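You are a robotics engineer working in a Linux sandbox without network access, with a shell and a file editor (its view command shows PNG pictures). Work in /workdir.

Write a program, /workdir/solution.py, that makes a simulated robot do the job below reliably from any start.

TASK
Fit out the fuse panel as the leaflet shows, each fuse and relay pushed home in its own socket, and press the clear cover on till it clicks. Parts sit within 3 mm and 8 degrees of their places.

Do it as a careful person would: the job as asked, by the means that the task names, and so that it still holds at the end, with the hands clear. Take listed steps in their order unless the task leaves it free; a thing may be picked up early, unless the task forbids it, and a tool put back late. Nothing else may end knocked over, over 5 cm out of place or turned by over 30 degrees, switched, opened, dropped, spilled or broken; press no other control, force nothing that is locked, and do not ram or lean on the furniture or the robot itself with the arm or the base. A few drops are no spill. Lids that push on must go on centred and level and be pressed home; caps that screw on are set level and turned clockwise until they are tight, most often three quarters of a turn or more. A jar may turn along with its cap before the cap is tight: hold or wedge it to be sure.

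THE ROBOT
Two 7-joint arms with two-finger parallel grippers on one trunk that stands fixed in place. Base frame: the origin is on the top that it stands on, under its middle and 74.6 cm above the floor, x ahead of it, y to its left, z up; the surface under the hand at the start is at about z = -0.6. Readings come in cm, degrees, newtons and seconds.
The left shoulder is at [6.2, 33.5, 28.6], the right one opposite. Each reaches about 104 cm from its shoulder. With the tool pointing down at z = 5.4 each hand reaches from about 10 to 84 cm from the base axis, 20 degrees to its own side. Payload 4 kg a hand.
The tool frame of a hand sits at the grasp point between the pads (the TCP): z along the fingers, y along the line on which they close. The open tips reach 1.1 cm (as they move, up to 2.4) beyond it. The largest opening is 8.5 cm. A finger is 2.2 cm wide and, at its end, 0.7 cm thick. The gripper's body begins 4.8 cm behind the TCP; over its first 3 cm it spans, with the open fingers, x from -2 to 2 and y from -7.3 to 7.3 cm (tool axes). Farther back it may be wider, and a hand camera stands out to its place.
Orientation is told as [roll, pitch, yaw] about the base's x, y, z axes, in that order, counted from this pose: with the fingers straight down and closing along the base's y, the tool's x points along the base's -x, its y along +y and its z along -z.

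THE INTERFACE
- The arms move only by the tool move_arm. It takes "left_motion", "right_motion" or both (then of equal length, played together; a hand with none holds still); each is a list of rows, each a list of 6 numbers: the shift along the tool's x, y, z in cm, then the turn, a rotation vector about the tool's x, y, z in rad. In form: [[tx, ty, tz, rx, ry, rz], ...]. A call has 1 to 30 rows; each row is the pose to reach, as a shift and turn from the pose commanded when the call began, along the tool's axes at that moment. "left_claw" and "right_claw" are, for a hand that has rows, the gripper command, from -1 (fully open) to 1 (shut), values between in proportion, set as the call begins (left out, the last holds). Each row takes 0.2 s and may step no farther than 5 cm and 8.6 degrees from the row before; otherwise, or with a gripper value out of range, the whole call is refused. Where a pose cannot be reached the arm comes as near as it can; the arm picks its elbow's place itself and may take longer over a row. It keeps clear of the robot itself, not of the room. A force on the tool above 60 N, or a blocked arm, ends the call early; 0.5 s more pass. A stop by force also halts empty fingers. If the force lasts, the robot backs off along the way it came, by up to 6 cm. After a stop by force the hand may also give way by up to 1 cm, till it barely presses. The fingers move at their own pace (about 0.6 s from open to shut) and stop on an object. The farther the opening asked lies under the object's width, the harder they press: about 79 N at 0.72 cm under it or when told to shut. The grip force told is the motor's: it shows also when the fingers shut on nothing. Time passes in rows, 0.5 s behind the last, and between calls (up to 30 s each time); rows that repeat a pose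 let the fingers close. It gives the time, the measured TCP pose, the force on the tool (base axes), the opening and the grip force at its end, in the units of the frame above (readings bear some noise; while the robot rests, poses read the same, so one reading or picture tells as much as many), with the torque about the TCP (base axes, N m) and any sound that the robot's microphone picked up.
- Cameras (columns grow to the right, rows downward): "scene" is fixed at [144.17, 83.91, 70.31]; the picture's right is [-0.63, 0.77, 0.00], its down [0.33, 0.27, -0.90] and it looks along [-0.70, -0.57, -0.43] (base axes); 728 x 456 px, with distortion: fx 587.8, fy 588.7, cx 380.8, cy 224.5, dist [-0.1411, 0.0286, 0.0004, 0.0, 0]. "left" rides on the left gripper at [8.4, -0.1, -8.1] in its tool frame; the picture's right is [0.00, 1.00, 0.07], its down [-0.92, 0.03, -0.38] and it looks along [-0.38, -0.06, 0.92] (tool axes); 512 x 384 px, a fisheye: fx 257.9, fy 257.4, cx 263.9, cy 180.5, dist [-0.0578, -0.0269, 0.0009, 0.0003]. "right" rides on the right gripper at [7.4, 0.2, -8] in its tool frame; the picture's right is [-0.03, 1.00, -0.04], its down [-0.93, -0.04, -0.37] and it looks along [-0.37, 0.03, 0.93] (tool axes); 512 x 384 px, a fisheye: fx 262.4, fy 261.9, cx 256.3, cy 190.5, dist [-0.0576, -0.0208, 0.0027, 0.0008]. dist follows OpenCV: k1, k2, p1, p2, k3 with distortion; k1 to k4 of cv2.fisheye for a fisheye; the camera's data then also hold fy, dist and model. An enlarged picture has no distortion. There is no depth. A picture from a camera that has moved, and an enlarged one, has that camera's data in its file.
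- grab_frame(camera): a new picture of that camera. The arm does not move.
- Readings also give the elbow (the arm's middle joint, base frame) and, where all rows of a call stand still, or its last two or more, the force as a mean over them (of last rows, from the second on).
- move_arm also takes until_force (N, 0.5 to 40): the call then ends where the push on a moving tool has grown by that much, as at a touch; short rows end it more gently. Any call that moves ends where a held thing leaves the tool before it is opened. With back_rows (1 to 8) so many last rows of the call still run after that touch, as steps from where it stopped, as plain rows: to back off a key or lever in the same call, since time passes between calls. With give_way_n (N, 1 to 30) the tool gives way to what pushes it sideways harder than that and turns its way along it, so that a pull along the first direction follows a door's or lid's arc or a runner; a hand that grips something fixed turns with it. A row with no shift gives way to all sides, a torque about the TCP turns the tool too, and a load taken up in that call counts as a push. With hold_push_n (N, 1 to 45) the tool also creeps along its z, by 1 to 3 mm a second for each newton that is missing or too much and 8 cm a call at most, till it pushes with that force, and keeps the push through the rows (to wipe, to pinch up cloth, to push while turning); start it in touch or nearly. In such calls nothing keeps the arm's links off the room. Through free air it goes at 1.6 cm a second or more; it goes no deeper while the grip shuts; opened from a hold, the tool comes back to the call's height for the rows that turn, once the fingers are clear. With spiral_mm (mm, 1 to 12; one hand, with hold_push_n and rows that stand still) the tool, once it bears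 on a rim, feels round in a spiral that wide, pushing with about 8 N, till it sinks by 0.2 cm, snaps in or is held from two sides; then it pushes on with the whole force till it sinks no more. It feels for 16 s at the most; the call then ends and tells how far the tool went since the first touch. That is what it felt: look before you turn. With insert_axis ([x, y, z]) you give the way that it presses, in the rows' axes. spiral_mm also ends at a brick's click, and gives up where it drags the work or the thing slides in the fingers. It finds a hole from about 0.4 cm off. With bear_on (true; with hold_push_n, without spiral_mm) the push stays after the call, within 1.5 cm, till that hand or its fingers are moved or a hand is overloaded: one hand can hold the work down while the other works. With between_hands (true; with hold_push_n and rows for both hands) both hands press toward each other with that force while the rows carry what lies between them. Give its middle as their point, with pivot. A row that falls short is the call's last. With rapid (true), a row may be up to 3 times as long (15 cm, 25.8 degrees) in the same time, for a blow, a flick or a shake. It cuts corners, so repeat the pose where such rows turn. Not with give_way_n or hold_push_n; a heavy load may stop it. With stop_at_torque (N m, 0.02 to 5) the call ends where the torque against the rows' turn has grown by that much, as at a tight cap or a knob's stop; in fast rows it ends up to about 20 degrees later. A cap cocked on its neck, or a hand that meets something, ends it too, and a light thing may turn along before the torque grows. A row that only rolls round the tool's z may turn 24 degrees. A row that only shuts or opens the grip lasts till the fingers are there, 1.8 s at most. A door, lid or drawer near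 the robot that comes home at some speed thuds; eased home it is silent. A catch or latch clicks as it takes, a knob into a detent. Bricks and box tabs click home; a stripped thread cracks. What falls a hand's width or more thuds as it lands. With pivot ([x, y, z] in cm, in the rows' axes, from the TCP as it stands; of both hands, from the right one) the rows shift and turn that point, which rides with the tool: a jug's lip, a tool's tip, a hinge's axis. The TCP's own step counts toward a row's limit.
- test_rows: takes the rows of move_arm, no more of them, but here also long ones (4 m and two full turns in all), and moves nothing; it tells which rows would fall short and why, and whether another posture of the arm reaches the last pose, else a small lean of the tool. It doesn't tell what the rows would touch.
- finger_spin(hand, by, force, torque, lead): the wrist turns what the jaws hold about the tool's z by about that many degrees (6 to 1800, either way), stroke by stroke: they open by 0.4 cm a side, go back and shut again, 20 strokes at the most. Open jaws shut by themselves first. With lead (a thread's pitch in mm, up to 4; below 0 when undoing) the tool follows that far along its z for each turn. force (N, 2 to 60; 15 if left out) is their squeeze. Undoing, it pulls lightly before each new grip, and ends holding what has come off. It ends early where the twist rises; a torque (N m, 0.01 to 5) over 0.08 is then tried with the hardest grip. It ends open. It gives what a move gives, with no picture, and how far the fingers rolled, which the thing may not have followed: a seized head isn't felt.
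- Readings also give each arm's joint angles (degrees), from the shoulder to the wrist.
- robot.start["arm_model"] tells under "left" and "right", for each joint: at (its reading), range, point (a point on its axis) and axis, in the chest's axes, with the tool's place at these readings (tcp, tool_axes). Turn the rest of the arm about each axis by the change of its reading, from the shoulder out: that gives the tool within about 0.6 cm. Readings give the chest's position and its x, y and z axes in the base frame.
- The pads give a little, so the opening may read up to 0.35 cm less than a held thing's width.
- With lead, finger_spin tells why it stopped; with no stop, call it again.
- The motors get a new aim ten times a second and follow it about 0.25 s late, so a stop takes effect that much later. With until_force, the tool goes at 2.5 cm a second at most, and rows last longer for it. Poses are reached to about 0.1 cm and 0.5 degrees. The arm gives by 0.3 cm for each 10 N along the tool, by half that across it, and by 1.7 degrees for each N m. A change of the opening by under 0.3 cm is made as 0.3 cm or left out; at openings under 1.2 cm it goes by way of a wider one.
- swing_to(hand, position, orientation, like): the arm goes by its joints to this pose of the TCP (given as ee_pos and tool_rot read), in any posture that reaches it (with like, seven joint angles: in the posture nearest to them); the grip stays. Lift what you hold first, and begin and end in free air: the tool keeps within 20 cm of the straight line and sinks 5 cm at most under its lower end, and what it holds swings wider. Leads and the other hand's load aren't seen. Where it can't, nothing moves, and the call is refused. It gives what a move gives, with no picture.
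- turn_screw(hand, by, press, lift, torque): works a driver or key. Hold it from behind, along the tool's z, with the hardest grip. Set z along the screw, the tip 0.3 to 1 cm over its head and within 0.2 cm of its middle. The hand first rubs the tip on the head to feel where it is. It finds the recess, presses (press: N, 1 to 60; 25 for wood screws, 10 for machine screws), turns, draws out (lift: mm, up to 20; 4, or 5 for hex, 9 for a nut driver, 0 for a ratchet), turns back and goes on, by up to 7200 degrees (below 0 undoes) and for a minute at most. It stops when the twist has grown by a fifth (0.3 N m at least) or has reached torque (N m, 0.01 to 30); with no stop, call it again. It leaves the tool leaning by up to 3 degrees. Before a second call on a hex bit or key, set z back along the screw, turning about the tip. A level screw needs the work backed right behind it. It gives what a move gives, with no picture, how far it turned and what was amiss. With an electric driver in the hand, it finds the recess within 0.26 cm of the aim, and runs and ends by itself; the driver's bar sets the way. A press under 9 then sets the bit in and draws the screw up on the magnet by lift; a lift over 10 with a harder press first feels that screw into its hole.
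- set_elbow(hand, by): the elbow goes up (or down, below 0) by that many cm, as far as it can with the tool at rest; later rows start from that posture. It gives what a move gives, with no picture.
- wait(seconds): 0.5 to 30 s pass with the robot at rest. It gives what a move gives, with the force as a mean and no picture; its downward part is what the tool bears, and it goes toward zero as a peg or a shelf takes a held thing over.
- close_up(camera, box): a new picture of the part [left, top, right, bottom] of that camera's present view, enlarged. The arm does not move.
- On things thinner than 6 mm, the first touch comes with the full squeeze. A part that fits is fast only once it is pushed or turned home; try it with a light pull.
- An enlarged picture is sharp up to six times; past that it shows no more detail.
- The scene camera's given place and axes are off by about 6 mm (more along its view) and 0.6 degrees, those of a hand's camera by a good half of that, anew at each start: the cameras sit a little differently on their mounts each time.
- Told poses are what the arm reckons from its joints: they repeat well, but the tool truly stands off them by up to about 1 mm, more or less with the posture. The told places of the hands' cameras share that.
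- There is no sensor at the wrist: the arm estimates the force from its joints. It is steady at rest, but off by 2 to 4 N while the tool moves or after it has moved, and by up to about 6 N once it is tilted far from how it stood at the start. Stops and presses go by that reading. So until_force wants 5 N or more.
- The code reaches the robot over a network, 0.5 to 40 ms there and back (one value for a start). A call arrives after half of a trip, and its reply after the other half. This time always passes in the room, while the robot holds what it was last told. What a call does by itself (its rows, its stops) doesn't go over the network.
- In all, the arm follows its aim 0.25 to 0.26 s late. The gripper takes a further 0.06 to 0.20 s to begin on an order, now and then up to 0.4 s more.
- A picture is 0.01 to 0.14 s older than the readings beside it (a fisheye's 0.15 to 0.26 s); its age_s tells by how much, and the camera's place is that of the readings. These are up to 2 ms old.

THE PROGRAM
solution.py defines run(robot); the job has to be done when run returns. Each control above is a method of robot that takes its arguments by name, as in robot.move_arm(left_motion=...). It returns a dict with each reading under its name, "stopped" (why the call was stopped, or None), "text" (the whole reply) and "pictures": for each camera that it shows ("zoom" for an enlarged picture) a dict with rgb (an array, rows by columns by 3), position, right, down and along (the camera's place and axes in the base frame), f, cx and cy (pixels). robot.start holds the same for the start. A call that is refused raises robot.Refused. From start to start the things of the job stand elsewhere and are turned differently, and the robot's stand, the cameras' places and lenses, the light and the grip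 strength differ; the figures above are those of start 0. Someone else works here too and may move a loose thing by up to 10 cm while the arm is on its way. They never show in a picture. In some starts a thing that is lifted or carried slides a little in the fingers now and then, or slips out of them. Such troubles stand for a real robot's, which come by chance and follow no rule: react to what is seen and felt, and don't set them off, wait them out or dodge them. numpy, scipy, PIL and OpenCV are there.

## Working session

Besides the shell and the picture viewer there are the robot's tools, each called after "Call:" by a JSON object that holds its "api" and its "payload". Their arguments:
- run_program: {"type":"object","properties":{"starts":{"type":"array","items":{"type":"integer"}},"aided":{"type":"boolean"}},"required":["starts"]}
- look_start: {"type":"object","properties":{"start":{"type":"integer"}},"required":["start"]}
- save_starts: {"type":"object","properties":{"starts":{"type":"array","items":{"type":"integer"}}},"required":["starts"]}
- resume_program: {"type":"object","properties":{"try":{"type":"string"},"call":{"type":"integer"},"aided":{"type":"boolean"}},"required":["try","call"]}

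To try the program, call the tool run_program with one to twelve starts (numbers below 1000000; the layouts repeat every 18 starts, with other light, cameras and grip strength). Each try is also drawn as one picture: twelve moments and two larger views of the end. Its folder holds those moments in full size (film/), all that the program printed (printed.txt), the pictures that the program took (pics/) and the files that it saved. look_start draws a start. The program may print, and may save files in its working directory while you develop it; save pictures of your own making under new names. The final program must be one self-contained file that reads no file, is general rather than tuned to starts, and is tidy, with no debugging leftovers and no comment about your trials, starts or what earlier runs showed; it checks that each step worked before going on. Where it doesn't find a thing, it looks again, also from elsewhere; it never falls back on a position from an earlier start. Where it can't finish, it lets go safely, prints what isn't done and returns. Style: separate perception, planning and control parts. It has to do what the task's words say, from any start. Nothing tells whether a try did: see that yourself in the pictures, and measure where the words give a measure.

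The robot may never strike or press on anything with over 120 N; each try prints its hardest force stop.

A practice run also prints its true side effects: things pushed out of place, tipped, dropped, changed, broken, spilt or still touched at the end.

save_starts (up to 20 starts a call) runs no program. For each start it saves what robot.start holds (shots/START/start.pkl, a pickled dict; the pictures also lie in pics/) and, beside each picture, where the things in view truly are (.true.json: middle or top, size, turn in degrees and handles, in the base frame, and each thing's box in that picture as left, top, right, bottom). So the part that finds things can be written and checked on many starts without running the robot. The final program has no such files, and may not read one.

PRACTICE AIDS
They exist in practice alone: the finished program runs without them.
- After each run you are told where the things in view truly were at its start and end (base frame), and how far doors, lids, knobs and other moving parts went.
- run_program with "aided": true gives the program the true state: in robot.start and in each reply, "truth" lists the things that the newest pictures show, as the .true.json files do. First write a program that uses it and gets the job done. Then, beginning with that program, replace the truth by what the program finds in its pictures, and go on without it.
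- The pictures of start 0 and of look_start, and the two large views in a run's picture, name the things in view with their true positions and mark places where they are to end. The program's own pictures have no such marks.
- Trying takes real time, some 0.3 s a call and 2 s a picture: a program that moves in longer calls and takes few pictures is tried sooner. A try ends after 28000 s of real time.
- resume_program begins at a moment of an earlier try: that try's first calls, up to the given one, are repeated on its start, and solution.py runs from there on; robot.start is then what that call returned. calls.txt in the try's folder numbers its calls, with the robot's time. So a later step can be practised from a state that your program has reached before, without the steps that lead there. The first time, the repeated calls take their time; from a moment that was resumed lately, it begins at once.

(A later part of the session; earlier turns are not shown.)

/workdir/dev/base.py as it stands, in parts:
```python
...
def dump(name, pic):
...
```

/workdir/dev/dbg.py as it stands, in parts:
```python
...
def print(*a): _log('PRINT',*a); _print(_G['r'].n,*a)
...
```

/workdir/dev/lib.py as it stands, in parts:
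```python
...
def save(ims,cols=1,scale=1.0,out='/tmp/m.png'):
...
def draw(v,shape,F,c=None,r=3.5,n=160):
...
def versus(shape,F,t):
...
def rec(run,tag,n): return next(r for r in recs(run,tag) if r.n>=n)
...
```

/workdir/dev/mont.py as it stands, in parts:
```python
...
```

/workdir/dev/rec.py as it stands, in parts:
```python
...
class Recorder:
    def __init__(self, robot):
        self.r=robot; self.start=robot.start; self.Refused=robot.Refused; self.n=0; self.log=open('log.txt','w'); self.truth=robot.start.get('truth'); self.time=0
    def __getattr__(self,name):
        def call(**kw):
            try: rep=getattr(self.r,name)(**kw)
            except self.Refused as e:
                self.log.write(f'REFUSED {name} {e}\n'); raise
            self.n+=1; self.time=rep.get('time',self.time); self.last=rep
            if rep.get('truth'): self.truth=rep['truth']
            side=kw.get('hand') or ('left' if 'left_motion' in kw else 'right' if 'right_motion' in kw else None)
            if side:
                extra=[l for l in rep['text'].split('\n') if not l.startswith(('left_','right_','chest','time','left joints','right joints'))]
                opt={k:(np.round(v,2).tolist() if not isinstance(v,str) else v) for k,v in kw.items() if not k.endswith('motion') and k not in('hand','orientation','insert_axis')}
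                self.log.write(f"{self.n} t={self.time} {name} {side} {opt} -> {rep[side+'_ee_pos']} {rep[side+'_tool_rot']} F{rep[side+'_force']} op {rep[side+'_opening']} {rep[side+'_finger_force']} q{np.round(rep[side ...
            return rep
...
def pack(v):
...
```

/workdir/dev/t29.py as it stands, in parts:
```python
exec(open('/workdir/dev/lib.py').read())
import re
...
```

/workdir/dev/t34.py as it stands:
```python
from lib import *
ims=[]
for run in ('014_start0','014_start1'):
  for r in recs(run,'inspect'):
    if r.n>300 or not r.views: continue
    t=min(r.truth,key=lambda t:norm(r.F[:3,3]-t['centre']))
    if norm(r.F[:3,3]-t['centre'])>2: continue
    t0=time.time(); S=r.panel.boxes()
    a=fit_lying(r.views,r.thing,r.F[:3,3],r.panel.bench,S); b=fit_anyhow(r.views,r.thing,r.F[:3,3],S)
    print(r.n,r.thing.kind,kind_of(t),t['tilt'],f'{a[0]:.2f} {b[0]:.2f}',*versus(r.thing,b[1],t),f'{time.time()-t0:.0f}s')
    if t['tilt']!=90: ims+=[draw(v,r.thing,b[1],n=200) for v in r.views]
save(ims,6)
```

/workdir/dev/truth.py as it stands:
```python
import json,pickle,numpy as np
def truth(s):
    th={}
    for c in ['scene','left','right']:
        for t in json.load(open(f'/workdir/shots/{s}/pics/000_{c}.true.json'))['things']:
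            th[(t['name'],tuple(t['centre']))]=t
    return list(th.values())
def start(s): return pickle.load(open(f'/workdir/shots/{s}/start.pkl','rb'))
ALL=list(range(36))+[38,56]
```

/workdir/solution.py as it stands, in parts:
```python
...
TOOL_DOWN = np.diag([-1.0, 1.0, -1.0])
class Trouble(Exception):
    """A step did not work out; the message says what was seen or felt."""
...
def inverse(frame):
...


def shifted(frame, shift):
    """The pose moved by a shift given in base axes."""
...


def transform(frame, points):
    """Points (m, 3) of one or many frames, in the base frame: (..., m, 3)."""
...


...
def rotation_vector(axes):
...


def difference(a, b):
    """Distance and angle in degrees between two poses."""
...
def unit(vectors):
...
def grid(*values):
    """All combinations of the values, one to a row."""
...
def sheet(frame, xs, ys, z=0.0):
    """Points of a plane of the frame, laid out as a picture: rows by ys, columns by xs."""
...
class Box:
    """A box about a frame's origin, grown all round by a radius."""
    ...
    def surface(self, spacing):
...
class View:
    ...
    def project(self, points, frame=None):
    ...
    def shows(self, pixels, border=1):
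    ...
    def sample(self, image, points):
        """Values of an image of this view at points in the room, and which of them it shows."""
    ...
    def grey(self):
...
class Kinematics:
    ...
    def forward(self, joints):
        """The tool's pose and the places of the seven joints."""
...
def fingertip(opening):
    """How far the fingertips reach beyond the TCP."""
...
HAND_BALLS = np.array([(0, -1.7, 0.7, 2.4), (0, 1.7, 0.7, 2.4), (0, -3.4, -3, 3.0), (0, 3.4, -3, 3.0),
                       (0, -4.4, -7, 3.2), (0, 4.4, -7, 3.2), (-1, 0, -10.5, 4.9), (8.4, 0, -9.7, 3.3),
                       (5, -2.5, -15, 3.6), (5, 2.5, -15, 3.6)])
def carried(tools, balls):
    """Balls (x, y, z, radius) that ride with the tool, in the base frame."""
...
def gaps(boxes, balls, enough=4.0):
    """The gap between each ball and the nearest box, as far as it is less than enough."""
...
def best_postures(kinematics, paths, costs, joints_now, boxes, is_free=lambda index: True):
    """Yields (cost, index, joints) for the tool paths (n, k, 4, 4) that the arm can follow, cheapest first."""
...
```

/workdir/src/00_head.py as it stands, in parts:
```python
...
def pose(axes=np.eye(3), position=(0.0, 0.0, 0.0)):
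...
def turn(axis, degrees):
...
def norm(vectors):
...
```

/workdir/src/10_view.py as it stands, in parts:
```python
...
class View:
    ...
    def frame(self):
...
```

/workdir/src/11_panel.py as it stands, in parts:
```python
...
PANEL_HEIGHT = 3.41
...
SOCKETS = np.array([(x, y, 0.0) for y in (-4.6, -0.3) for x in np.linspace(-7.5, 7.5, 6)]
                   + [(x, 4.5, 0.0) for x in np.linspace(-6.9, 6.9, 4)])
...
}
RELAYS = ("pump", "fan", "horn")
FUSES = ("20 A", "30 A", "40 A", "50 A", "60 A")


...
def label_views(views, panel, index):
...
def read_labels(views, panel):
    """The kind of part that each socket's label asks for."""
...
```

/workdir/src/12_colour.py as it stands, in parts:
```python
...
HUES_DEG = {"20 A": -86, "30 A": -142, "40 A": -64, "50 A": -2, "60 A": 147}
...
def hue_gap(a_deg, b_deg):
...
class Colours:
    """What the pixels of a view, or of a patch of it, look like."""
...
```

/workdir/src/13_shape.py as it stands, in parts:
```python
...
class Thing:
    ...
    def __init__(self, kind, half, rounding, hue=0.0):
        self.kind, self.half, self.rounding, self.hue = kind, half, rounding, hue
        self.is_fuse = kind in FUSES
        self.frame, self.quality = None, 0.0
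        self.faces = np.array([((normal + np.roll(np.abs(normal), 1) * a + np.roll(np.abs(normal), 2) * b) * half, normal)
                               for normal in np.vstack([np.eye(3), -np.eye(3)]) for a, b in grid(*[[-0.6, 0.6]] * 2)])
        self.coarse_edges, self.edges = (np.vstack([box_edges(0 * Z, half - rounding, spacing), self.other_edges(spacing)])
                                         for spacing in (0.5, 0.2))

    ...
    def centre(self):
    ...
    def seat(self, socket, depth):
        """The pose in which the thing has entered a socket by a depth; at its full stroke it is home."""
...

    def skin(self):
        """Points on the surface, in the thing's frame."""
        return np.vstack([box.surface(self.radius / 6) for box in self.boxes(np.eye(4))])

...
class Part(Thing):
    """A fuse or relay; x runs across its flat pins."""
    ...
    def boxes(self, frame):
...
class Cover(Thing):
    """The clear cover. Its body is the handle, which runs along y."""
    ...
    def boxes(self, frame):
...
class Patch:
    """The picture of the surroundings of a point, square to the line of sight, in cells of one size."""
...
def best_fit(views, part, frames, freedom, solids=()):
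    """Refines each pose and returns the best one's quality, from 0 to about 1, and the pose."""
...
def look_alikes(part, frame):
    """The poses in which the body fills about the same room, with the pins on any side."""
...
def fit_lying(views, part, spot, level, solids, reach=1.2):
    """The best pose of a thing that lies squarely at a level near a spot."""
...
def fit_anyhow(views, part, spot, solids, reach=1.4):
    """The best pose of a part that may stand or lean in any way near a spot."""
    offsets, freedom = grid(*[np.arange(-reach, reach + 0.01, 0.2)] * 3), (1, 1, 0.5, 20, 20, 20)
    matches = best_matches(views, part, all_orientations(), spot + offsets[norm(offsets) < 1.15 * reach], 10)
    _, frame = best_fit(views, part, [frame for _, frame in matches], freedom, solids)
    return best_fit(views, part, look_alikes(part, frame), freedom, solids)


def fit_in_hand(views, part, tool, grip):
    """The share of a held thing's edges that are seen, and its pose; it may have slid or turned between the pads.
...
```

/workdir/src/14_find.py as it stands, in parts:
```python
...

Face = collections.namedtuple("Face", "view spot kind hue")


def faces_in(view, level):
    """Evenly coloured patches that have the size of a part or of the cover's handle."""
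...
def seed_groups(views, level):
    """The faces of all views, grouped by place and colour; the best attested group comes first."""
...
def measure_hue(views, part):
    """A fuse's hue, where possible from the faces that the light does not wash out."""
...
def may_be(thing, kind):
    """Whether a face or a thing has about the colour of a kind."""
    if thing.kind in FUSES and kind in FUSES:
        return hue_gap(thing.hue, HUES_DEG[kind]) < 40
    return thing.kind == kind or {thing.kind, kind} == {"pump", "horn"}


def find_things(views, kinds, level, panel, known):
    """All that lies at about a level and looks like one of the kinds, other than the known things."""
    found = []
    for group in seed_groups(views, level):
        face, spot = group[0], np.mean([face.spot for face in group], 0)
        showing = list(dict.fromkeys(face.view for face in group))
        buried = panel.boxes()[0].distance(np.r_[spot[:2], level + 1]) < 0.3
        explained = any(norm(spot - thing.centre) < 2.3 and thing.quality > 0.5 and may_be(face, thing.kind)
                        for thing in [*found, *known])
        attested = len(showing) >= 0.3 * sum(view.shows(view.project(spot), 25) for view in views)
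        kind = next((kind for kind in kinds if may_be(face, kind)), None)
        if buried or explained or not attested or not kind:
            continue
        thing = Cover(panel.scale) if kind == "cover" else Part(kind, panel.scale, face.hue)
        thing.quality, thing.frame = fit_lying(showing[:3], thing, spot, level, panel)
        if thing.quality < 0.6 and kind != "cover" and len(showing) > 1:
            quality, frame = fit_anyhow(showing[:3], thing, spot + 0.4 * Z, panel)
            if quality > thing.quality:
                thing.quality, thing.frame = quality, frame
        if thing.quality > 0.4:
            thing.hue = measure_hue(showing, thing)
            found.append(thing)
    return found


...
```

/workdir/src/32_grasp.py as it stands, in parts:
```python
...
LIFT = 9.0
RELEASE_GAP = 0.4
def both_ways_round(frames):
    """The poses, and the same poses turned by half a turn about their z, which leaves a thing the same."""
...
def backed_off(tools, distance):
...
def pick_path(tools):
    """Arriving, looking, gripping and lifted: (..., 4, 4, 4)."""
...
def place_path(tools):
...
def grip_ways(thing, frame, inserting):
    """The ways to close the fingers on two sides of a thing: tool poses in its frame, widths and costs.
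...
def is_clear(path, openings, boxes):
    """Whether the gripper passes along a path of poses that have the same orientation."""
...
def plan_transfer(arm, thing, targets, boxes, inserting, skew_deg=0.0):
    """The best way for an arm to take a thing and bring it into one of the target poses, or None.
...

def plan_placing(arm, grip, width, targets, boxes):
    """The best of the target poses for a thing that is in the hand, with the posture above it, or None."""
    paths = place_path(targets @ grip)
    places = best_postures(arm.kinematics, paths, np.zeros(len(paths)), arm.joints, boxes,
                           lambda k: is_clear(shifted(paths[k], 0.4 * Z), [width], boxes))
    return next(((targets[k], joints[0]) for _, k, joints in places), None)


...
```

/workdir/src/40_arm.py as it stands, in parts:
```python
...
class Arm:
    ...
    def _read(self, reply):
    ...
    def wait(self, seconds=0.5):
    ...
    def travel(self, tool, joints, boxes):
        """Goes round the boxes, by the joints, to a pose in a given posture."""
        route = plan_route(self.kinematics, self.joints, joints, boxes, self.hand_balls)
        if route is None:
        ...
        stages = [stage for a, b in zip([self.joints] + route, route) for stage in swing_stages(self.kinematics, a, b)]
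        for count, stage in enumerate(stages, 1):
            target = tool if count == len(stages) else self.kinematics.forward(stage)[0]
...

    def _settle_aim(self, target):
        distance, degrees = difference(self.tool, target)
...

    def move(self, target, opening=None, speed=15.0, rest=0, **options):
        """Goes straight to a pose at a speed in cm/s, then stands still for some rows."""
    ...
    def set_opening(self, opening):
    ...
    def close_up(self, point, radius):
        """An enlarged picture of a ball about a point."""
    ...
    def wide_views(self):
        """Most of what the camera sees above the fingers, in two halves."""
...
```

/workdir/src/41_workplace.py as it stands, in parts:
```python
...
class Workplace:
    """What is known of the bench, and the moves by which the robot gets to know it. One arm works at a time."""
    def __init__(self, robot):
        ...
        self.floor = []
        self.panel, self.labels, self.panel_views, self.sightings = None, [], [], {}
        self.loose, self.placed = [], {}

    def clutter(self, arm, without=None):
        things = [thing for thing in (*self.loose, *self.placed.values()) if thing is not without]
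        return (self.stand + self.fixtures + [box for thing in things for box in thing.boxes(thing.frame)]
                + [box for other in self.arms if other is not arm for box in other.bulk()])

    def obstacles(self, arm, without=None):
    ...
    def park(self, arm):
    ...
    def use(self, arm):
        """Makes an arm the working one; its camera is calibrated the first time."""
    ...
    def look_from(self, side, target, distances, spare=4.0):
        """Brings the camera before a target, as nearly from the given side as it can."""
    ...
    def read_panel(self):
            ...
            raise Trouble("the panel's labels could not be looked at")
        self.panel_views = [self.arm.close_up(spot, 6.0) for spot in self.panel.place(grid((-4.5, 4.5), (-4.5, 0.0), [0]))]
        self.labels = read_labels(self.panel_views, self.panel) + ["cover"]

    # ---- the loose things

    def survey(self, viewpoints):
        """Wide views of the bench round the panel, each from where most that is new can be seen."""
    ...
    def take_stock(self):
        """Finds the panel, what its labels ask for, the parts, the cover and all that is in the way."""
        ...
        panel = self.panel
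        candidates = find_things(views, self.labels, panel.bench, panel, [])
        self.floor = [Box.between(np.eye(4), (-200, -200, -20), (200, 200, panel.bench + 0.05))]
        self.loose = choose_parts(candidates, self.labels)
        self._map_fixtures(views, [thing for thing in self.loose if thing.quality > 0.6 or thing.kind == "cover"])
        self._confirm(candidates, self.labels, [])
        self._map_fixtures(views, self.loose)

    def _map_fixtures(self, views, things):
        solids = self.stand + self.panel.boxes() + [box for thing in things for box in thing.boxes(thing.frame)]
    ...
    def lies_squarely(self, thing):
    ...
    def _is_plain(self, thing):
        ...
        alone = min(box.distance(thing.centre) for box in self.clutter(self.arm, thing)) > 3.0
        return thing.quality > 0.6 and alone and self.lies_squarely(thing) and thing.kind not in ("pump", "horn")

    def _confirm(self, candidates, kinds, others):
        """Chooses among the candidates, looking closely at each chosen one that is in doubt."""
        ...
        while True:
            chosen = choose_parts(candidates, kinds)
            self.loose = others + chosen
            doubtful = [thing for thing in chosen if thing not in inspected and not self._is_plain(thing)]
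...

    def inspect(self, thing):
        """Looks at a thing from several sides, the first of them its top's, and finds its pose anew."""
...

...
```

View /tmp/m.png

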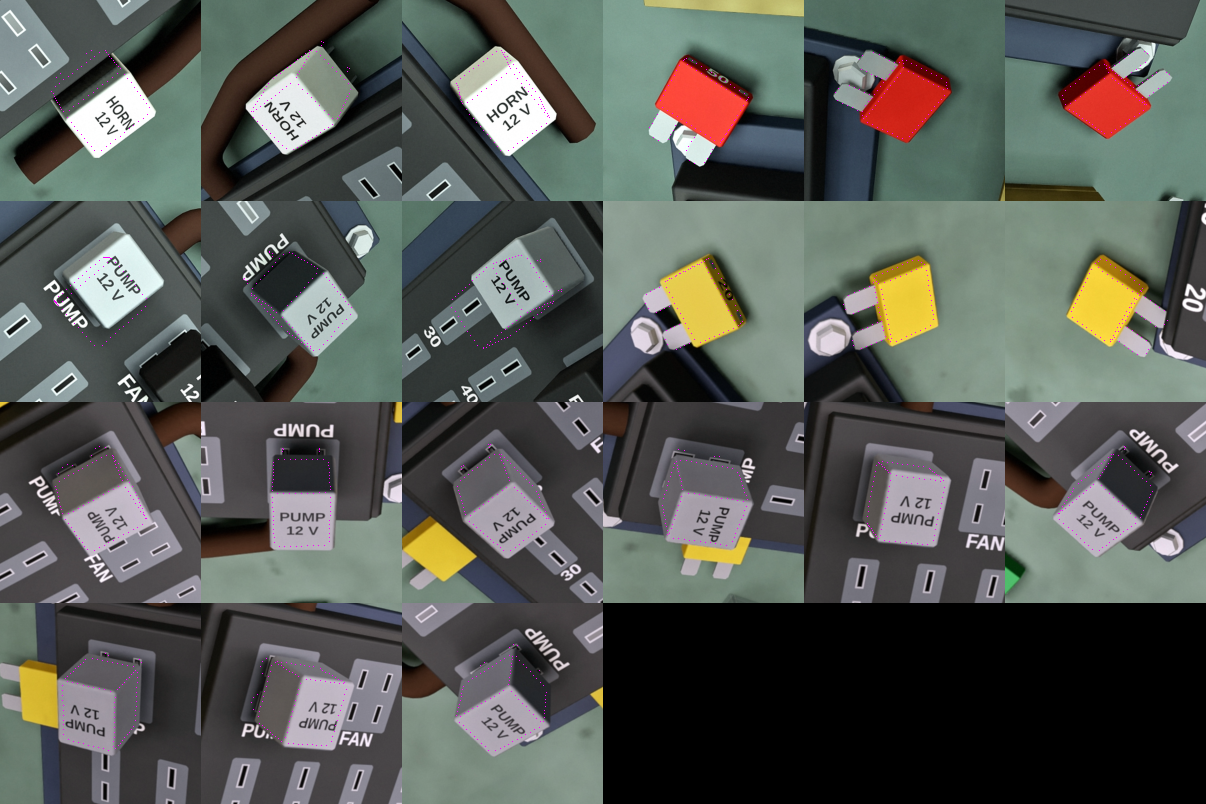

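```bash
cd /workdir && python - <<'E'
p='src/13_shape.py'; s=open(p).read()
s=s.replace('''    return best_fit(views, part, look_alikes(part, frame), freedom, solids)
''','''    _, frame = best_fit(views, part, look_alikes(part, frame), freedom, solids)
    nudges = np.vstack([0 * Z, np.eye(3), -np.eye(3)])
    return best_fit(views, part, pose(turn(nudges, 9) @ frame[:3, :3], frame[:3, 3] + 0.18 * np.cross(Z, nudges)), freedom, solids)
''')
open(p,'w').write(s)
E
cd dev && python t34.py | head -3; python - <<'E'
from lib import *
r=rec('014_start0','inspect',67); S=r.panel.boxes(); q,F=fit_anyhow(r.views,r.thing,r.F[:3,3],S)
t=min(r.truth,key=lambda t:norm(r.F[:3,3]-t['centre'])); print(t)
ims=[draw(v,r.thing,F,n=380,r=2.8) for v in r.views]
best=None
for a in (0,90):
    G=pose(turn(Z,t['yaw']+a),np.add(t['centre'],[0,0,r.thing.stroke/2])); f=best_fit(r.views,r.thing,[G],(1,1,.5,20,20,20),S); print(f[0],versus(r.thing,f[1],t)); best=f if best is None or f[0]>best[0] else best
ims+=[draw(v,r.thing,best[1],n=380,r=2.8) for v in r.views]
save(ims,3)
E
```

```text
67 horn horn 0 0.30 0.65 [ 0.01  -0.046 -0.009] 1.0990468199844559 3s
76 50 A 50 A 106 0.36 0.71 [-0.056  0.009  0.059] 0.885174318625289 2s
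86 pump pump 90 0.69 0.71 [-0.025 -0.071  0.012] 0.7179384752285927 2s
{'name': 'horn relay', 'centre': [52.0, -10.2, 1.1], 'size': [2.3, 2.7, 3.5], 'yaw': -96.0, 'tilt': 0, 'foot_top_z': [-0.6, 2.8]}
0.652080477138199 (array([ 0.01 , -0.047, -0.009]), np.float64(1.1073510235773278))
0.34183957050139835 (array([ 0.107,  0.103, -0.067]), np.float64(7.266545197839815))
```

View /tmp/m.png

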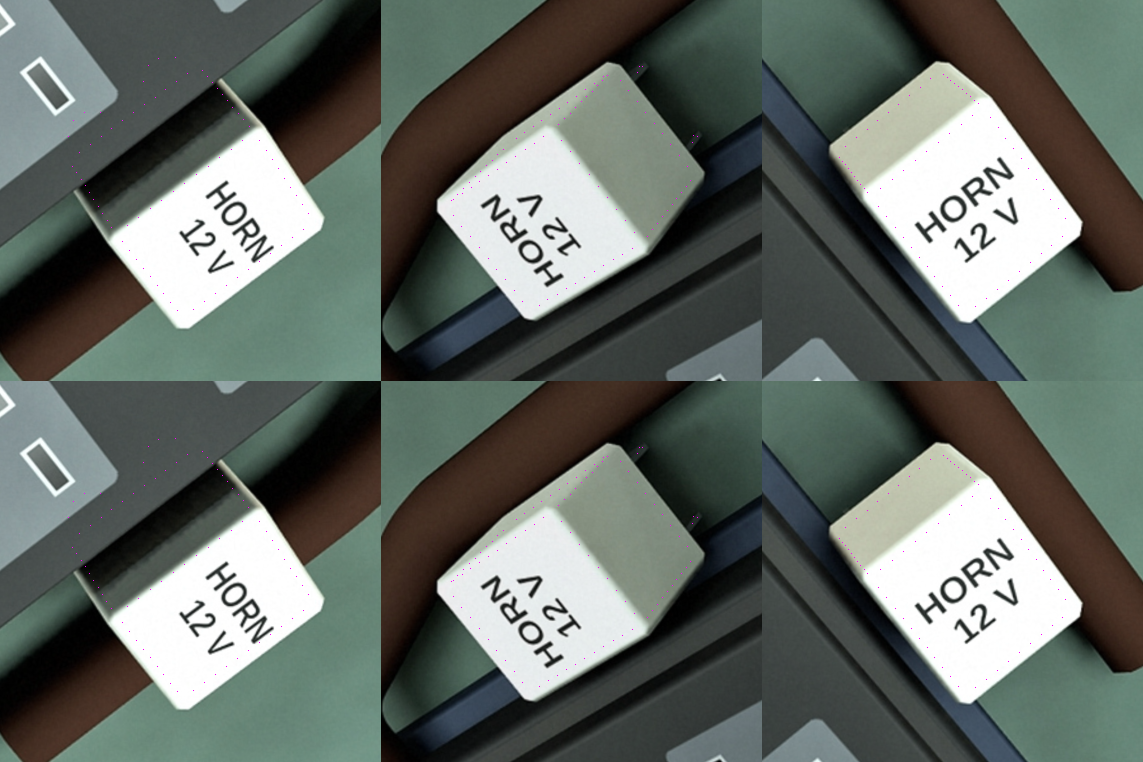

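```bash
cd /workdir && python - <<'E'
def sub(p,*pairs):
    s=open(p).read()
    for a,b in pairs:
        assert s.count(a)==1,(p,a,s.count(a))
        s=s.replace(a,b)
    open(p,'w').write(s)
def between(p,a,b,new):
    s=open(p).read(); i=s.index(a); j=s.index(b,i) if b else len(s)
    open(p,'w').write(s[:i]+new+s[j:])
import inspect
open('dev/ed.py','w').write('''def sub(p,*pairs):
    p='/workdir/'+p; s=open(p).read()
    for a,b in pairs:
        assert s.count(a)==1,(p,a,s.count(a))
        s=s.replace(a,b)
    open(p,'w').write(s)
def between(p,a,b,new):
    p='/workdir/'+p; s=open(p).read(); i=s.index(a); j=s.index(b,i) if b else len(s)
    open(p,'w').write(s[:i]+new+s[j:])
''')
sub('src/13_shape.py',("        self.frame, self.quality = None, 0.0\n","        self.frame, self.quality, self.horn_evidence = None, 0.0, 0.0\n"))
between('src/14_find.py','def find_things(',None,'''def find_things(views, kinds, panel, solids, on_panel=False, region=None):
    """All that lies on the bench, or on the panel, beside the known solids and looks like one of the kinds."""
    level, found = panel.centre[2] if on_panel else panel.bench, []
    for group in seed_groups(views, level):
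        face, spot = group[0], np.mean([face.spot for face in group], 0)
        showing = list(dict.fromkeys(face.view for face in group))
        beside_panel = panel.boxes()[0].distance(np.r_[spot[:2], panel.bench + 1])
        in_region = (beside_panel < 1.0 if on_panel else beside_panel > 0.3) and (not region or region.distance(spot) < 0)
        explained = any(norm(spot - thing.centre) < 2.3 and thing.quality > 0.5 and may_be(face, thing.kind) for thing in found)
        attested = len(showing) >= 0.3 * sum(view.shows(view.project(spot), 25) for view in views)
        kind = next((kind for kind in kinds if may_be(face, kind)), None)
        if explained or not (in_region and attested and kind):
            continue
        thing = Cover(panel.scale) if kind == "cover" else Part(kind, panel.scale, face.hue)
        fit = fit_lying(showing[:3], thing, spot, level, solids)
        if fit[0] < 0.57 and kind != "cover" and len(showing) > 1:
            fit = max(fit, fit_anyhow(showing[:3], thing, spot + 0.4 * Z, solids), key=lambda fit: fit[0])
        thing.quality, thing.frame = fit
        if thing.quality > LEAST_QUALITY:
            thing.hue = measure_hue(showing, thing)
            found.append(thing)
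    return found


def choose_parts(candidates, kinds, casts_deg):
    """Picks the best candidate for each of the kinds, as far as there is one, and names it so.

    All hues may be off by one of the given casts.
    """
    distinct = []
    for thing in sorted(candidates, key=lambda thing: -thing.quality):
        if thing.quality > LEAST_QUALITY and all(norm(thing.centre - other.centre) > 1.9 for other in distinct):
            distinct.append(thing)

    def fitness(thing, kind, cast_deg):
        if thing.is_fuse and kind in FUSES:
            return max(1 - (hue_gap(thing.hue, HUES_DEG[kind] + cast_deg) / 40) ** 2, 0)
        if {thing.kind, kind} <= set(PALE_RELAYS):
            return min(1 + 2 * thing.horn_evidence * (1 if kind == "horn" else -1), 1.2)
        return thing.kind == kind

    choices = []
    for cast_deg in casts_deg:
        merits = np.reshape([thing.quality * fitness(thing, kind, cast_deg) for thing in distinct for kind in kinds], (-1, len(kinds)))
        rows, columns = linear_sum_assignment(-merits)
        choices.append((merits[rows, columns].sum(), [(r, c) for r, c in zip(rows, columns) if merits[r, c] > 0.3]))
    pairs = max(choices)[1]
    for row, column in pairs:
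        distinct[row].kind = kinds[column]
    return [distinct[row] for row, _ in pairs]


def relay_word(views, panel, index):
    """The word on a socket's label, at the size at which it is printed on the relay."""
    xs, ys = np.arange(-0.9, 0.91, PRINT_CELL) / 0.71, np.arange(0.25, -0.26, -PRINT_CELL) / 0.71
    view = label_views(views, panel, index)[0]
    return view.sample(view.grey(), panel.place(sheet(pose(position=SOCKETS[index] - 2.02 * Y), xs, ys)))[0]


def horn_evidence(views, relay, words):
    """Above zero if a pale relay is the horn's: by the word on its top or, failing that, faintly by its whiteness."""
    steps = np.arange(-1.6, 1.61, PRINT_CELL) * relay.half[0] / 1.2
    tops = [view.sample(view.grey(), sheet(relay.frame @ pose(turn(Z, degrees)), steps, -steps, relay.half[2]))[0]
            for view in views for degrees in range(0, 360, 90)]
    pump, horn = (max(-cv2.matchTemplate(top, words[kind], cv2.TM_CCOEFF_NORMED).min() for top in tops) for kind in PALE_RELAYS)
    if max(pump, horn) > 0.68:
        return horn - pump
    return 0.1 * (np.mean([np.percentile(Colours(view, Patch(view, relay.centre, 12, 0.1).rgb).light, 90) for view in views]) - 0.38)
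''')
sub('src/14_find.py',('''"view spot kind hue")
''','''"view spot kind hue")
LEAST_QUALITY = 0.38
PRINT_CELL = 0.025
'''),('''{thing.kind, kind} == {"pump", "horn"}''','''{thing.kind, kind} == set(PALE_RELAYS)'''))
sub('src/11_panel.py',('''RELAYS = ("pump", "fan", "horn")
''','''RELAYS = ("pump", "fan", "horn")
PALE_RELAYS = ("pump", "horn")
'''))
sub('src/12_colour.py',('("pump", "horn")','PALE_RELAYS'))

between('src/32_grasp.py','def plan_placing(',None,'''def plan_placings(arm, grip, width, targets, boxes):
    """Yields those of the target poses that suit a thing in the hand, best first, each with the posture above it."""
    paths = place_path(targets @ grip)
    places = best_postures(arm.kinematics, paths, np.zeros(len(paths)), arm.joints, boxes,
                           lambda k: is_clear(shifted(paths[k], 0.4 * Z), [width], boxes))
    return ((targets[k], joints[0]) for _, k, joints in places)


def free_spots(thing, carrier, fitter, panel, clutter):
    """The best free spots on the bench for one arm to lay a thing down and another to take it, with their costs."""
    spots = panel.place(grid(range(-45, 46, 4), range(-30, 31, 4), [-PANEL_HEIGHT]))
    spots = spots[gaps(clutter, np.c_[spots, np.full(len(spots), thing.radius + 2.0)]) > 0]
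    reaches = np.array([norm((spots - arm.kinematics.shoulder)[:, :2]) for arm in (carrier, fitter)])
    costs = 0.08 * norm(spots - thing.centre) + 0.05 * norm(spots - panel.centre)
    costs += 0.5 * np.maximum(np.abs(reaches - [[50], [60]]) - 18, 0).sum(0)
    return [(spots[k], costs[k]) for k in costs.argsort()[:24]]


def all_round(rest, spot):
    return pose(turn(Z, np.arange(0, 360, 30)), spot) @ rest


def handy_poses(thing, spots, fitter, clutter):
    """Poses in which a thing can lie at the spots so that an arm can take it for inserting."""
    frames, tools, costs = [], [], []
    for rest in thing.rests:
        ways, _, way_costs = grip_ways(thing, rest, True)
        for spot, cost in spots:
            for frame in all_round(rest, spot):
                frames.append(frame)
                tools.append(shifted(frame @ ways[way_costs.argmin()], 0.5 * Z))
                costs.append(cost)
    paths = pick_path(np.reshape(tools, (-1, 4, 4)))
    handy = best_postures(fitter.kinematics, paths[:, ::2], costs, None, clutter,
                          lambda k: gaps(clutter, carried(paths[k], HAND_BALLS)).min() > 0.5)
    return both_ways_round([frames[k] for _, k, _ in itertools.islice(handy, 14)])


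def poses_as_held(thing, spots):
    """Poses in which a thing just touches the bench at the spots, tilted as it is."""
    axes = thing.frame[:3, :3]
    rest = pose(axes, -(thing.skin() @ axes[2]).min() * Z)
    return np.reshape([all_round(rest, spot) for spot, _ in spots[:8]], (-1, 4, 4))


def square_grips(thing):
    """The two ways to hold a thing from straight above by its broad sides."""
    reach = min(2 * thing.half[2] - 0.55, 1.6)
    return both_ways_round(pose(turn(Z, 90) @ TOOL_DOWN, (thing.half[2] - reach + fingertip(2 * thing.half[0])) * Z))
''')

between('src/40_arm.py','        for count, stage in enumerate(stages, 1):','    def _settle_aim','''        for stage in stages[:-1]:
            self._swing(stage)
        self._swing(joints, tool)

    def _swing(self, joints, target=None, splits=3):
        """One swing or, if the robot finds no way for that, its two halves."""
        target = self.kinematics.forward(joints)[0] if target is None else target
        angles = Rotation.from_matrix(target[:3, :3] @ TOOL_DOWN).as_euler("xyz", degrees=True)
        try:
            self._read(self.robot.swing_to(hand=self.side, position=target[:3, 3].tolist(),
                                           orientation=angles.tolist(), like=np.degrees(joints).tolist()))
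        except self.robot.Refused as refusal:
            if not splits:
                raise Trouble(f"a swing was refused: {refusal}") from None
            self._swing((self.joints + joints) / 2, None, splits - 1)
            self._swing(joints, target, splits - 1)
        self._settle_aim(target)
        if not self.arrived:
            raise Trouble(f"a swing fell short: {self.stopped}")

''')

sub('src/41_workplace.py',
('''        self.panel, self.labels, self.panel_views, self.sightings = None, [], [], {}
''','''        self.panel, self.labels, self.relay_words, self.sightings = None, [], {}, {}
        self.casts_deg = range(-15, 16, 5)
'''),
('''    def clutter(self, arm, without=None):
        things = [thing for thing in (*self.loose, *self.placed.values()) if thing is not without]
        return (self.stand + self.fixtures + [box for thing in things for box in thing.boxes(thing.frame)]
''','''    def thing_boxes(self, without=None):
        return [box for thing in (*self.loose, *self.placed.values()) if thing is not without for box in thing.boxes(thing.frame)]

    def solids(self):
        """What is known exactly enough to tell what it hides: the panel with all that stands in it."""
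        return self.panel.boxes() + [box for thing in self.placed.values() for box in thing.boxes(thing.frame)]

    def clutter(self, arm, without=None):
        return (self.stand + self.fixtures + self.thing_boxes(without)
'''),
('''        self.panel_views = [self.arm.close_up(spot, 6.0) for spot in self.panel.place(grid((-4.5, 4.5), (-4.5, 0.0), [0]))]
        self.labels = read_labels(self.panel_views, self.panel) + ["cover"]
''','''        views = [self.arm.close_up(spot, 6.0) for spot in self.panel.place(grid((-4.5, 4.5), (-4.5, 0.0), [0]))]
        self.labels = read_labels(views, self.panel) + ["cover"]
        self.relay_words = {kind: relay_word(views, self.panel, index) for index, kind in enumerate(self.labels) if kind in PALE_RELAYS}
'''),
('find_things(views, self.labels, panel.bench, panel, [])','find_things(views, self.labels, panel, self.solids())'),
('self.loose = choose_parts(candidates, self.labels)','self.loose = choose_parts(candidates, self.labels, self.casts_deg)'),
('thing.quality > 0.6 or thing.kind','thing.quality > 0.57 or thing.kind'),
('''        self._map_fixtures(views, self.loose)
''','''        self._map_fixtures(views, self.loose)
        self.casts_deg = [np.median([0] + [(thing.hue - HUES_DEG[thing.kind] + 180) % 360 - 180 for thing in self.loose if thing.is_fuse])]
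'''),
('thing.quality > 0.6 and alone and self.lies_squarely(thing) and thing.kind not in ("pump", "horn")','thing.quality > 0.57 and alone and self.lies_squarely(thing) and thing.kind not in PALE_RELAYS'),
('chosen = choose_parts(candidates, kinds)','chosen = choose_parts(candidates, kinds, self.casts_deg)'),
)
between('src/41_workplace.py','    def inspect(',None,'''    def inspect(self, thing, reach=1.3):
        """Looks at a thing from several sides, the first of them its top's, and finds its pose anew."""
        is_cover, views, fit = thing.kind == "cover", [], (0.0, thing.frame)
        first = unit(thing.frame[:3, 2] * [1, 1, 0] + 0.01 * (thing.centre - self.panel.centre) * [1, 1, 0])
        for azimuth_deg in (0, 100, -100):
            if self.look_from(Z + 0.8 * turn(Z, azimuth_deg) @ first, thing.centre, (34, 42, 50) if is_cover else (24, 32, 42, 52), 1.5):
                views.append(self.arm.close_up(thing.centre, thing.radius + reach))
                fit = fit_lying(views, thing, thing.centre, self.panel.bench, self.solids(), reach)
                if len(views) == 2 and fit[0] > (0.5 if is_cover else 0.66):
                    break
        if views and not is_cover:
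            leaning_fit = fit_anyhow(views, thing, thing.centre, self.solids())
            fit = leaning_fit if leaning_fit[0] > fit[0] + 0.06 else fit
        thing.quality, thing.frame = fit
        if views and thing.is_fuse:
            thing.hue = measure_hue(views, thing)
        if views and thing.kind in PALE_RELAYS and len(self.relay_words) == 2:
            thing.horn_evidence = horn_evidence(views, thing, self.relay_words)
        return views

    def search(self, kind, spot):
        """Looks for a missing thing, first round the spot where it last was, then all over the bench."""
        views, others = [], list(self.loose)
        for sides in ((X, -X), (Y, -Y), ()) if spot is not None else ((),):
            for side in sides:
                if self.look_from(Z + 0.35 * self.panel.frame[:3, :3] @ side, np.r_[spot[:2], self.panel.bench], (42, 50)):
                    views += self.arm.wide_views()
            if not sides:
                views = self.survey(9)
            region = Box(pose(position=spot), (0, 0, 60), 24) if sides else None
            candidates = [thing for on_panel in (False, True) for thing in
                          find_things(views, [kind], self.panel, self.panel.boxes() + self.thing_boxes(), on_panel, region)]
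            if any(thing.quality > 0.46 for thing in self._confirm(candidates, [kind], others)):
                return
            self.loose = list(others)
        raise Trouble("it is nowhere to be seen")
''')
E
cat > src/42_skills.py <<'E'
# ======================================================================================
# Control: taking, laying down, inserting and pushing home
# ======================================================================================

ENTRY_SHARE = 0.45      # of its stroke, a thing goes in under a light push
TOUCH, LIGHT_PUSH, FIRM_PUSH = 10, 9, 44


class Fitter:
    def __init__(self, place):
        self.place = place
        self.held, self.grip, self.width = None, None, None
        self.last_seen = {}
        self.snapped = set()

    @property
    def arm(self):
        return self.place.arm

    def _views_of(self, thing, centre):
        return self.arm.wide_views() if thing.kind == "cover" else [self.arm.close_up(centre, thing.radius + 0.8)]

    def _lose(self, thing, spot):
        self.last_seen[thing.kind] = spot
        if thing in self.place.loose:
            self.place.loose.remove(thing)

    # ---- choosing what to do

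    def _spots(self, thing, carrier):
        place = self.place
        return free_spots(thing, carrier, place.arms[0], place.panel, place.stand + place.fixtures + place.thing_boxes(thing))

    def _handy_poses(self, thing, carrier):
        place = self.place
        return handy_poses(thing, self._spots(thing, carrier), place.arms[0], place.stand + place.fixtures + place.thing_boxes(thing))

    def plan(self, thing, socket):
        """A transfer straight into the socket or, failing that, to a handier place; and which of both it is."""
        place = self.place
        seats = both_ways_round(thing.seat(socket, ENTRY_SHARE * thing.stroke))
        for skews_deg, arm in itertools.product(([0], [15, -15, 28, -28]), place.arms):
            boxes = place.obstacles(arm, thing)
            plan = plan_transfer(arm, thing, seats, boxes, True)
            if plan:
                return plan, True
            handy = self._handy_poses(thing, arm)
            for skew_deg in skews_deg:
                plan = plan_transfer(arm, thing, handy, boxes, False, skew_deg)
                if plan:
                    return plan, False
        raise Trouble("the fingers cannot get at it")

    # ---- taking and holding

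    def _look_again(self, thing):
        """Checks from close by that the thing still lies where the plan has it, and sharpens its pose."""
        place, before = self.place, thing.frame
        views = self._views_of(thing, thing.centre)
        if place.lies_squarely(thing):
            quality, frame = fit_lying(views, thing, thing.centre, place.panel.bench, place.solids())
        else:
            quality, frame = best_fit(views, thing, [before], (0.15, 0.15, 0.01, 0.3, 0.3, 1), place.solids())
        if quality < min(0.45, 0.65 * thing.quality):
            self._lose(thing, thing.centre)
            raise Trouble("it is no longer where it was seen")
        thing.frame = min(both_ways_round(frame), key=lambda way: difference(way, before)[1])
        distance, degrees = difference(thing.frame, before)
        if distance > 0.5 or degrees > 7:
            raise Trouble("it lies a little differently")

    def _hold(self, thing, grip, width):
        self.held, self.grip, self.width = thing, grip, width
        points = transform(inverse(grip), np.vstack([box.surface(3.0) for box in thing.boxes(np.eye(4))]))
        self.arm.load_balls = np.c_[points, np.full(len(points), 0.5)]

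    def _close_on(self, tool, width, opening):
        """Goes the last bit to a thing by feel and shuts the fingers; tells whether they found its width."""
        arm = self.arm
        arm.move(tool, until_force=TOUCH)
        if difference(arm.tool, tool)[0] > 0.3:
            return False
        arm.set_opening(0.0)
        if -0.45 < arm.opening - width < 0.2:
            return True
        arm.set_opening(opening)
        return False

    def take(self, plan):
        place, arm, thing = self.place, plan.arm, plan.thing
        high, hover, _, _ = pick_path(thing.frame @ plan.skew @ plan.grip)
        arm.travel(high, plan.joints, place.obstacles(arm))
        arm.move(hover, plan.opening, rest=3)
        self._look_again(thing)
        _, _, tool, lifted = pick_path(thing.frame @ plan.skew @ plan.grip)
        arm.move(backed_off(tool, 3.5))
        if not self._close_on(tool, plan.width, plan.opening):
            thing.quality = 0.0
            raise Trouble("the fingers did not close on it")
        place.loose.remove(thing)
        self._hold(thing, plan.grip @ pose(position=(inverse(tool) @ arm.tool)[:3, 3] * [1, 0, 1]), plan.width)
        arm.move(lifted, speed=10, rest=2)
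        self._check_grip()

    def _check_hold(self):
        self.held.frame = self.arm.tool @ inverse(self.grip)
        if self.arm.opening < self.width - 0.55:
            raise Trouble("it has slipped out of the fingers")

    def _check_grip(self):
        """Sees how the thing sits in the fingers; tells by how much it has shifted."""
        self._check_hold()
        thing, before = self.held, self.held.frame
        share, frame = fit_in_hand(self._views_of(thing, thing.centre), thing, self.arm.tool, self.grip)
        if share < 0.3:
            raise Trouble("it cannot be made out in the fingers")
        thing.frame, self.grip = frame, inverse(frame) @ self.arm.tool
        return norm(transform(frame, thing.skin()) - transform(before, thing.skin())).max()

    def _carry(self, targets):
        """Brings the held thing over one of the target poses, and returns that."""
        boxes = self.place.obstacles(self.arm)
        for target, joints in itertools.islice(plan_placings(self.arm, self.grip, self.width, targets, boxes), 3):
            try:
                self.arm.travel(place_path(target @ self.grip)[0], joints, boxes)
                return target
            except Trouble as trouble:
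                self._check_hold()
                print(f"Trying another way: {trouble}")
                self._rise()
        raise Trouble("it cannot be brought there as it is held")

    def _rise(self):
        self.arm.move(shifted(self.arm.aim, LIFT * Z), speed=10)

    def _let_go(self, gap):
        self.held, self.arm.load_balls = None, HAND_BALLS[:0]
        self.arm.set_opening(self.width + gap)
        self._rise()

    def lay_down(self, targets):
        arm, thing = self.arm, self.held
        target = self._carry(targets)
        arm.move(shifted(target, 2.5 * Z) @ self.grip)
        self._check_hold()
        arm.move(shifted(target, 0.03 * Z) @ self.grip, until_force=TOUCH)
        self._check_hold()
        thing.frame = target
        self.place.loose.insert(0, thing)
        self._let_go(1.3)

    # ---- fitting

    def _push(self, index, force, **options):
        arm = self.arm
        arm.move(arm.aim, hold_push_n=force, insert_axis=(-arm.aim[2, :3]).tolist(), **options)
        if "snap" in arm.heard or "click" in arm.heard:
            self.snapped.add(index)

    def insert(self, index, targets):
        """Stands the held thing in its socket with a light push, and lets go of it."""
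        place, arm, thing = self.place, self.arm, self.held
        target = self._carry(targets)
        socket = pose(target[:3, :3], place.panel.socket(index)[:3, 3])
        arm.move(thing.seat(socket, -3.6) @ self.grip, rest=2)
        for aside in (0, 0.3, -0.3):
            if self._check_grip() > 0.3:
                if not is_clear(place_path(shifted(target, 0.4 * Z) @ self.grip), [self.width], place.obstacles(arm)):
                    raise Trouble("it has slid in the fingers")
                arm.move(thing.seat(socket, -3.6) @ self.grip)
            arm.move(thing.seat(socket @ pose(position=aside * X), -0.25) @ self.grip, until_force=TOUCH)
            self._check_hold()
            if thing.tip_in(socket)[2] > 0.8:
                raise Trouble("something is in its way")
            self._push(index, LIGHT_PUSH, rest=2, spiral_mm=4)
            self._check_hold()
            tip = thing.tip_in(socket)
            if tip[2] < -0.25 and norm(tip[:2]) < 0.7:
                thing.frame = thing.seat(socket, min(-tip[2], thing.stroke))
                place.placed[index] = thing
                self._let_go(RELEASE_GAP)
                return
            arm.move(thing.seat(socket, -3.6) @ self.grip, speed=6, rest=2)
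        raise Trouble("it did not find its socket")

    def push_home(self, index):
        """Takes a thing that stands in its socket squarely from above, and pushes till it snaps in."""
        place, arm = self.place, self.arm
        thing, boxes = place.placed[index], place.obstacles(arm)
        grips, width = square_grips(thing), 2 * thing.half[0]
        paths = place_path(thing.frame @ grips)
        _, way, joints = next(best_postures(arm.kinematics, paths, np.zeros(2), arm.joints, boxes), (None, None, None))
        if way is None:
            raise Trouble("its socket is out of reach")
        arm.travel(paths[way, 0], joints[0], boxes)
        arm.move(shifted(paths[way, 1], 3 * Z), width + 0.9, rest=2)
        if not self._close_on(paths[way, 1], width, width + 0.9):
            self._lose(place.placed.pop(index), thing.centre)
            raise Trouble("it does not stand in its socket")
        self._hold(thing, grips[way], width)
        for rows in (6, 10, 14):
            self._push(index, FIRM_PUSH, rest=rows)
            if index in self.snapped:
                break
        else:
            arm.move(shifted(arm.aim, 1.5 * Z), until_force=TOUCH)
            if not arm.stopped:
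                del place.placed[index]
                raise Trouble("it did not snap in")
            self._push(index, FIRM_PUSH, rest=10)
        thing.frame = thing.seat(place.panel.socket(index), thing.stroke)
        self._let_go(0.9)

    def recover(self):
        """Leaves the hand empty and in free air."""
        place, arm, thing = self.place, self.arm, self.held
        if gaps(place.obstacles(arm), carried(arm.tool, arm.hand_balls)).min() < 2.0:
            self._rise()
        if thing is None:
            return
        arm.wait()
        for poses in (lambda: self._handy_poses(thing, arm), lambda: poses_as_held(thing, self._spots(thing, arm))):
            try:
                self._check_hold()
                self.lay_down(poses())
                thing.quality = 0.0
                return
            except Trouble as trouble:
                print(f"Not laid down: {trouble}")
        self._lose(thing, thing.centre)
        if arm.opening > 0.3:
            arm.move(shifted(arm.aim, -30 * Z), until_force=TOUCH)
        self._let_go(1.3)

    def advance(self, index):
        """Takes the next step for a socket; tells whether its thing is home."""
        place = self.place
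        kind, socket = place.labels[index], place.panel.socket(index)
        if index in place.placed:
            place.use(place.arms[0])
            self.push_home(index)
            return True
        if not any(thing.kind == kind for thing in place.loose) or kind in self.last_seen:
            place.search(kind, self.last_seen.pop(kind, None))
        thing = next(thing for thing in place.loose if thing.kind == kind)
        if thing.quality == 0.0:
            place.inspect(thing, 3.0)
            if thing.quality < 0.45:
                self._lose(thing, thing.centre)
                raise Trouble("it is no longer where it was seen")
        plan, inserting = self.plan(thing, socket)
        place.use(plan.arm)
        self.take(plan)
        if inserting:
            self.insert(index, plan.targets)
        else:
            self.lay_down(plan.targets)
        return False

    def fit(self, index):
        for _ in range(12):
            try:
                if self.advance(index):
                    return True
            except Trouble as trouble:
                print(f"{self.place.labels[index]}: {trouble}")
                self.recover()
        return False
E
python - <<'E'
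import sys; sys.path.insert(0,'/workdir/dev')
from ed import *
sub('src/13_shape.py',('''    def skin(self):''','''    def tip_in(self, socket):
        """Where the lower end is, in a socket's frame."""
        return transform(inverse(socket) @ self.frame, [self.tip * Z])[0]

    def skin(self):'''))
sub('src/41_workplace.py',('self.loose = others + chosen','self.loose = chosen + others'))
sub('dev/rec.py',("self.log.write(f'REFUSED {name} {e}\\n'); raise","self.log.write(f'REFUSED {name} {e} { {k:(v if isinstance(v,str) else np.round(v,1).tolist()) for k,v in kw.items() if not k.endswith(\"motion\")} }\\n'); self.refusals+=1; raise"),
("self.time=0\n","self.time=0; self.refusals=0\n"),("            try: rep=getattr","            if self.time>LIMIT: raise TimeoutError\n            try: rep=getattr"))
E
cat > dev/dbg.py <<'E'
_run=run; _G={'said':[]}; LIMIT=2600
def _log(*a):
    r=_G['r']; r.log.write('## '+' '.join(str(x) for x in a)+'\n'); r.log.flush()
def _true(thing,F):
    T=_G['r'].truth
    if not T or thing.kind=='cover': return ''
    c=transform(F,[[0,0,-thing.stroke/2]])[0]; t=min(T,key=lambda t:norm(c-t['centre']))
    return f"vs {t['name'].split()[0]} d{((t['centre']-c)@F[:3,:3]).round(2)} tilt {np.degrees(np.arccos(np.clip(F[2,2],-1,1))):.0f}/{t['tilt']}"
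def _keep(tag,**d):
    d['views']=[pack(v) for v in d['views']]; p=_G['p'].panel; d['panel']=(p.centre,p.yaw,p.scale); d['truth']=_G['r'].truth
    d['known']=[(t.kind,t.hue,t.frame,t in _G['p'].loose) for t in (*_G['p'].loose,*_G['p'].placed.values())]; d['joints']=[(a.side,a.joints) for a in _G['p'].arms]
    if 'thing' in d: d['thing']=(d['thing'].kind,d['thing'].hue,d['thing'].frame)
    pickle.dump(d,open(f"v{_G['r'].n:04d}_{tag}.pkl",'wb'))
def _wrap(cls,name,after):
    f=getattr(cls,name)
    def g(self,*a,**k):
        r=f(self,*a,**k); after(self,r,*a); return r
    setattr(cls,name,g)
def _spy(name):
    f=globals()[name]
    def g(*a,**k):
        r=f(*a,**k); _G['fit']=(r,a); return r
    globals()[name]=g
_spy('best_fit'); _spy('fit_in_hand')
def _noting(name,tag):
    f=getattr(Fitter,name)
    def g(self,*a):
        thing=a[0] if tag=='look' else self.held; ref=thing.frame if tag=='look' else self.arm.tool@inverse(self.grip); _G['fit']=None
        try: return f(self,*a)
        finally:
            if _G['fit']:
                (q,F),args=_G['fit']; F=min(both_ways_round(F),key=lambda w:difference(w,ref)[1]); D=inverse(ref)@F
                _log(tag,thing.kind,f'q{q:.2f} dtip{(transform(D,[thing.tip*Z])[0]-thing.tip*Z).round(2)} rot{np.degrees(rotation_vector(D[:3,:3])).round(1)}',_true(thing,F))
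                _keep(tag,thing=thing,views=args[0],F=F,ref=ref,tool=self.arm.tool)
    setattr(Fitter,name,g)
_noting('_look_again','look'); _noting('_check_grip','hand')
_wrap(Workplace,'__init__',lambda s,r,*a:_G.update(p=s))
_wrap(Workplace,'inspect',lambda s,r,t,*a:(_log('inspect',t.kind,f'q{t.quality:.2f}',len(r),t.centre.round(1),_true(t,t.frame),round(t.horn_evidence,2)),_keep('inspect',thing=t,views=r,F=t.frame)))
_ft=find_things
def find_things(views,kinds,panel,solids,on_panel=False,region=None):
    r=_ft(views,kinds,panel,solids,on_panel,region)
    if not on_panel: _keep('survey',views=views,kinds=kinds,region=region and region.frame[:3,3])
    if len(kinds)==1: _log('found',[(t.centre.round(1).tolist(),round(float(t.quality),2)) for t in r])
    return r
def _stock(s,r):
    _log('stock',len(s.loose),s.panel.centre.round(2),round(np.degrees(s.panel.yaw),2),round(s.panel.scale,3),round(s.panel.bench,2),' '.join(s.labels).replace(' A',''))
    p=s.panel; pickle.dump(dict(panel=(p.centre,p.yaw,p.scale),labels=s.labels,racks=[(b.frame,b.half) for b in s.fixtures[len(p.boxes()):-1]],loose=[(t.kind,t.hue,t.frame,t.quality) for t in s.loose]),open('stock.pkl','wb'))
    if len(s.loose)!=17: _G['said'].append(f'STOCK {len(s.loose)}')
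_wrap(Workplace,'take_stock',_stock)
_wrap(Fitter,'_push',lambda s,r,i,f:_log('push',i,s.held.kind,f,transform(inverse(s.place.panel.socket(i))@s.arm.tool@inverse(s.grip),[s.held.tip*Z])[0].round(2),round(s.held.stroke,2),s.arm.heard))
_wrap(Fitter,'plan',lambda s,r,t,*k:_log('plan',t.kind,t.centre.round(1),r[0].arm.side,'insert' if r[1] else 'relocate','xyz'[abs(r[0].grip[:3,1]).argmax()],f'tilt {np.degrees(np.arccos(min(1,-(t.frame@r[0].grip)[2,2]))):.0f} skew {difference(r[0].skew,np.eye(4))[1]:.0f} cost {r[0].cost:.0f}'))
_print=print
def print(*a): _log('PRINT',*a); _G['said'].append(' '.join(a).replace('it ','').replace('the ','')[:34])
def run(robot):
    import time,traceback; np.set_printoptions(suppress=True)
    _G['r']=r=Recorder(robot)
    try: _run(r)
    except TimeoutError: print('TIMEOUT')
    except Exception: _print(traceback.format_exc()[-600:])
    _print(f'sim {r.time:.0f} cpu {time.process_time():.0f} refused {r.refusals}','; '.join(f'{k} x{v}' for k,v in collections.Counter(_G['said']).items())[:420])
E
cat > dev/awk.py <<'E'
LIMIT=1000
def _run(robot):
    place = Workplace(robot); fitter = Fitter(place); place.take_stock()
    odd=[t for t in place.loose if not place.lies_squarely(t)]
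    odd+=sorted([t for t in place.loose if t not in odd and t.kind!='cover'],key=lambda t:min(b.distance(t.centre) for b in place.clutter(place.arm,t)))[:4-len(odd)]
    used=[]
    for t in odd:
        if t in place.loose: place.loose.remove(t); place.loose.insert(0,t)
        i=next(i for i,k in enumerate(place.labels) if k==t.kind and i not in used); used.append(i)
        if not fitter.fit(i): print('FAILED',t.kind)
    print('cover',str(fitter.fit(16))); place.park(place.arm)
E
dev/build.sh rec.py dbg.py awk.py && python -m pyflakes solution.py 2>/dev/null; python -c "import solution"; grep -n "insert_axis" -r start0/*.txt 2>/dev/null | head -2; ls runs/014_start1 | grep -v pkl
```

```text
2172 solution.py
calls.txt
film
film.png
log.txt
pics
printed.txt
solution.py
```

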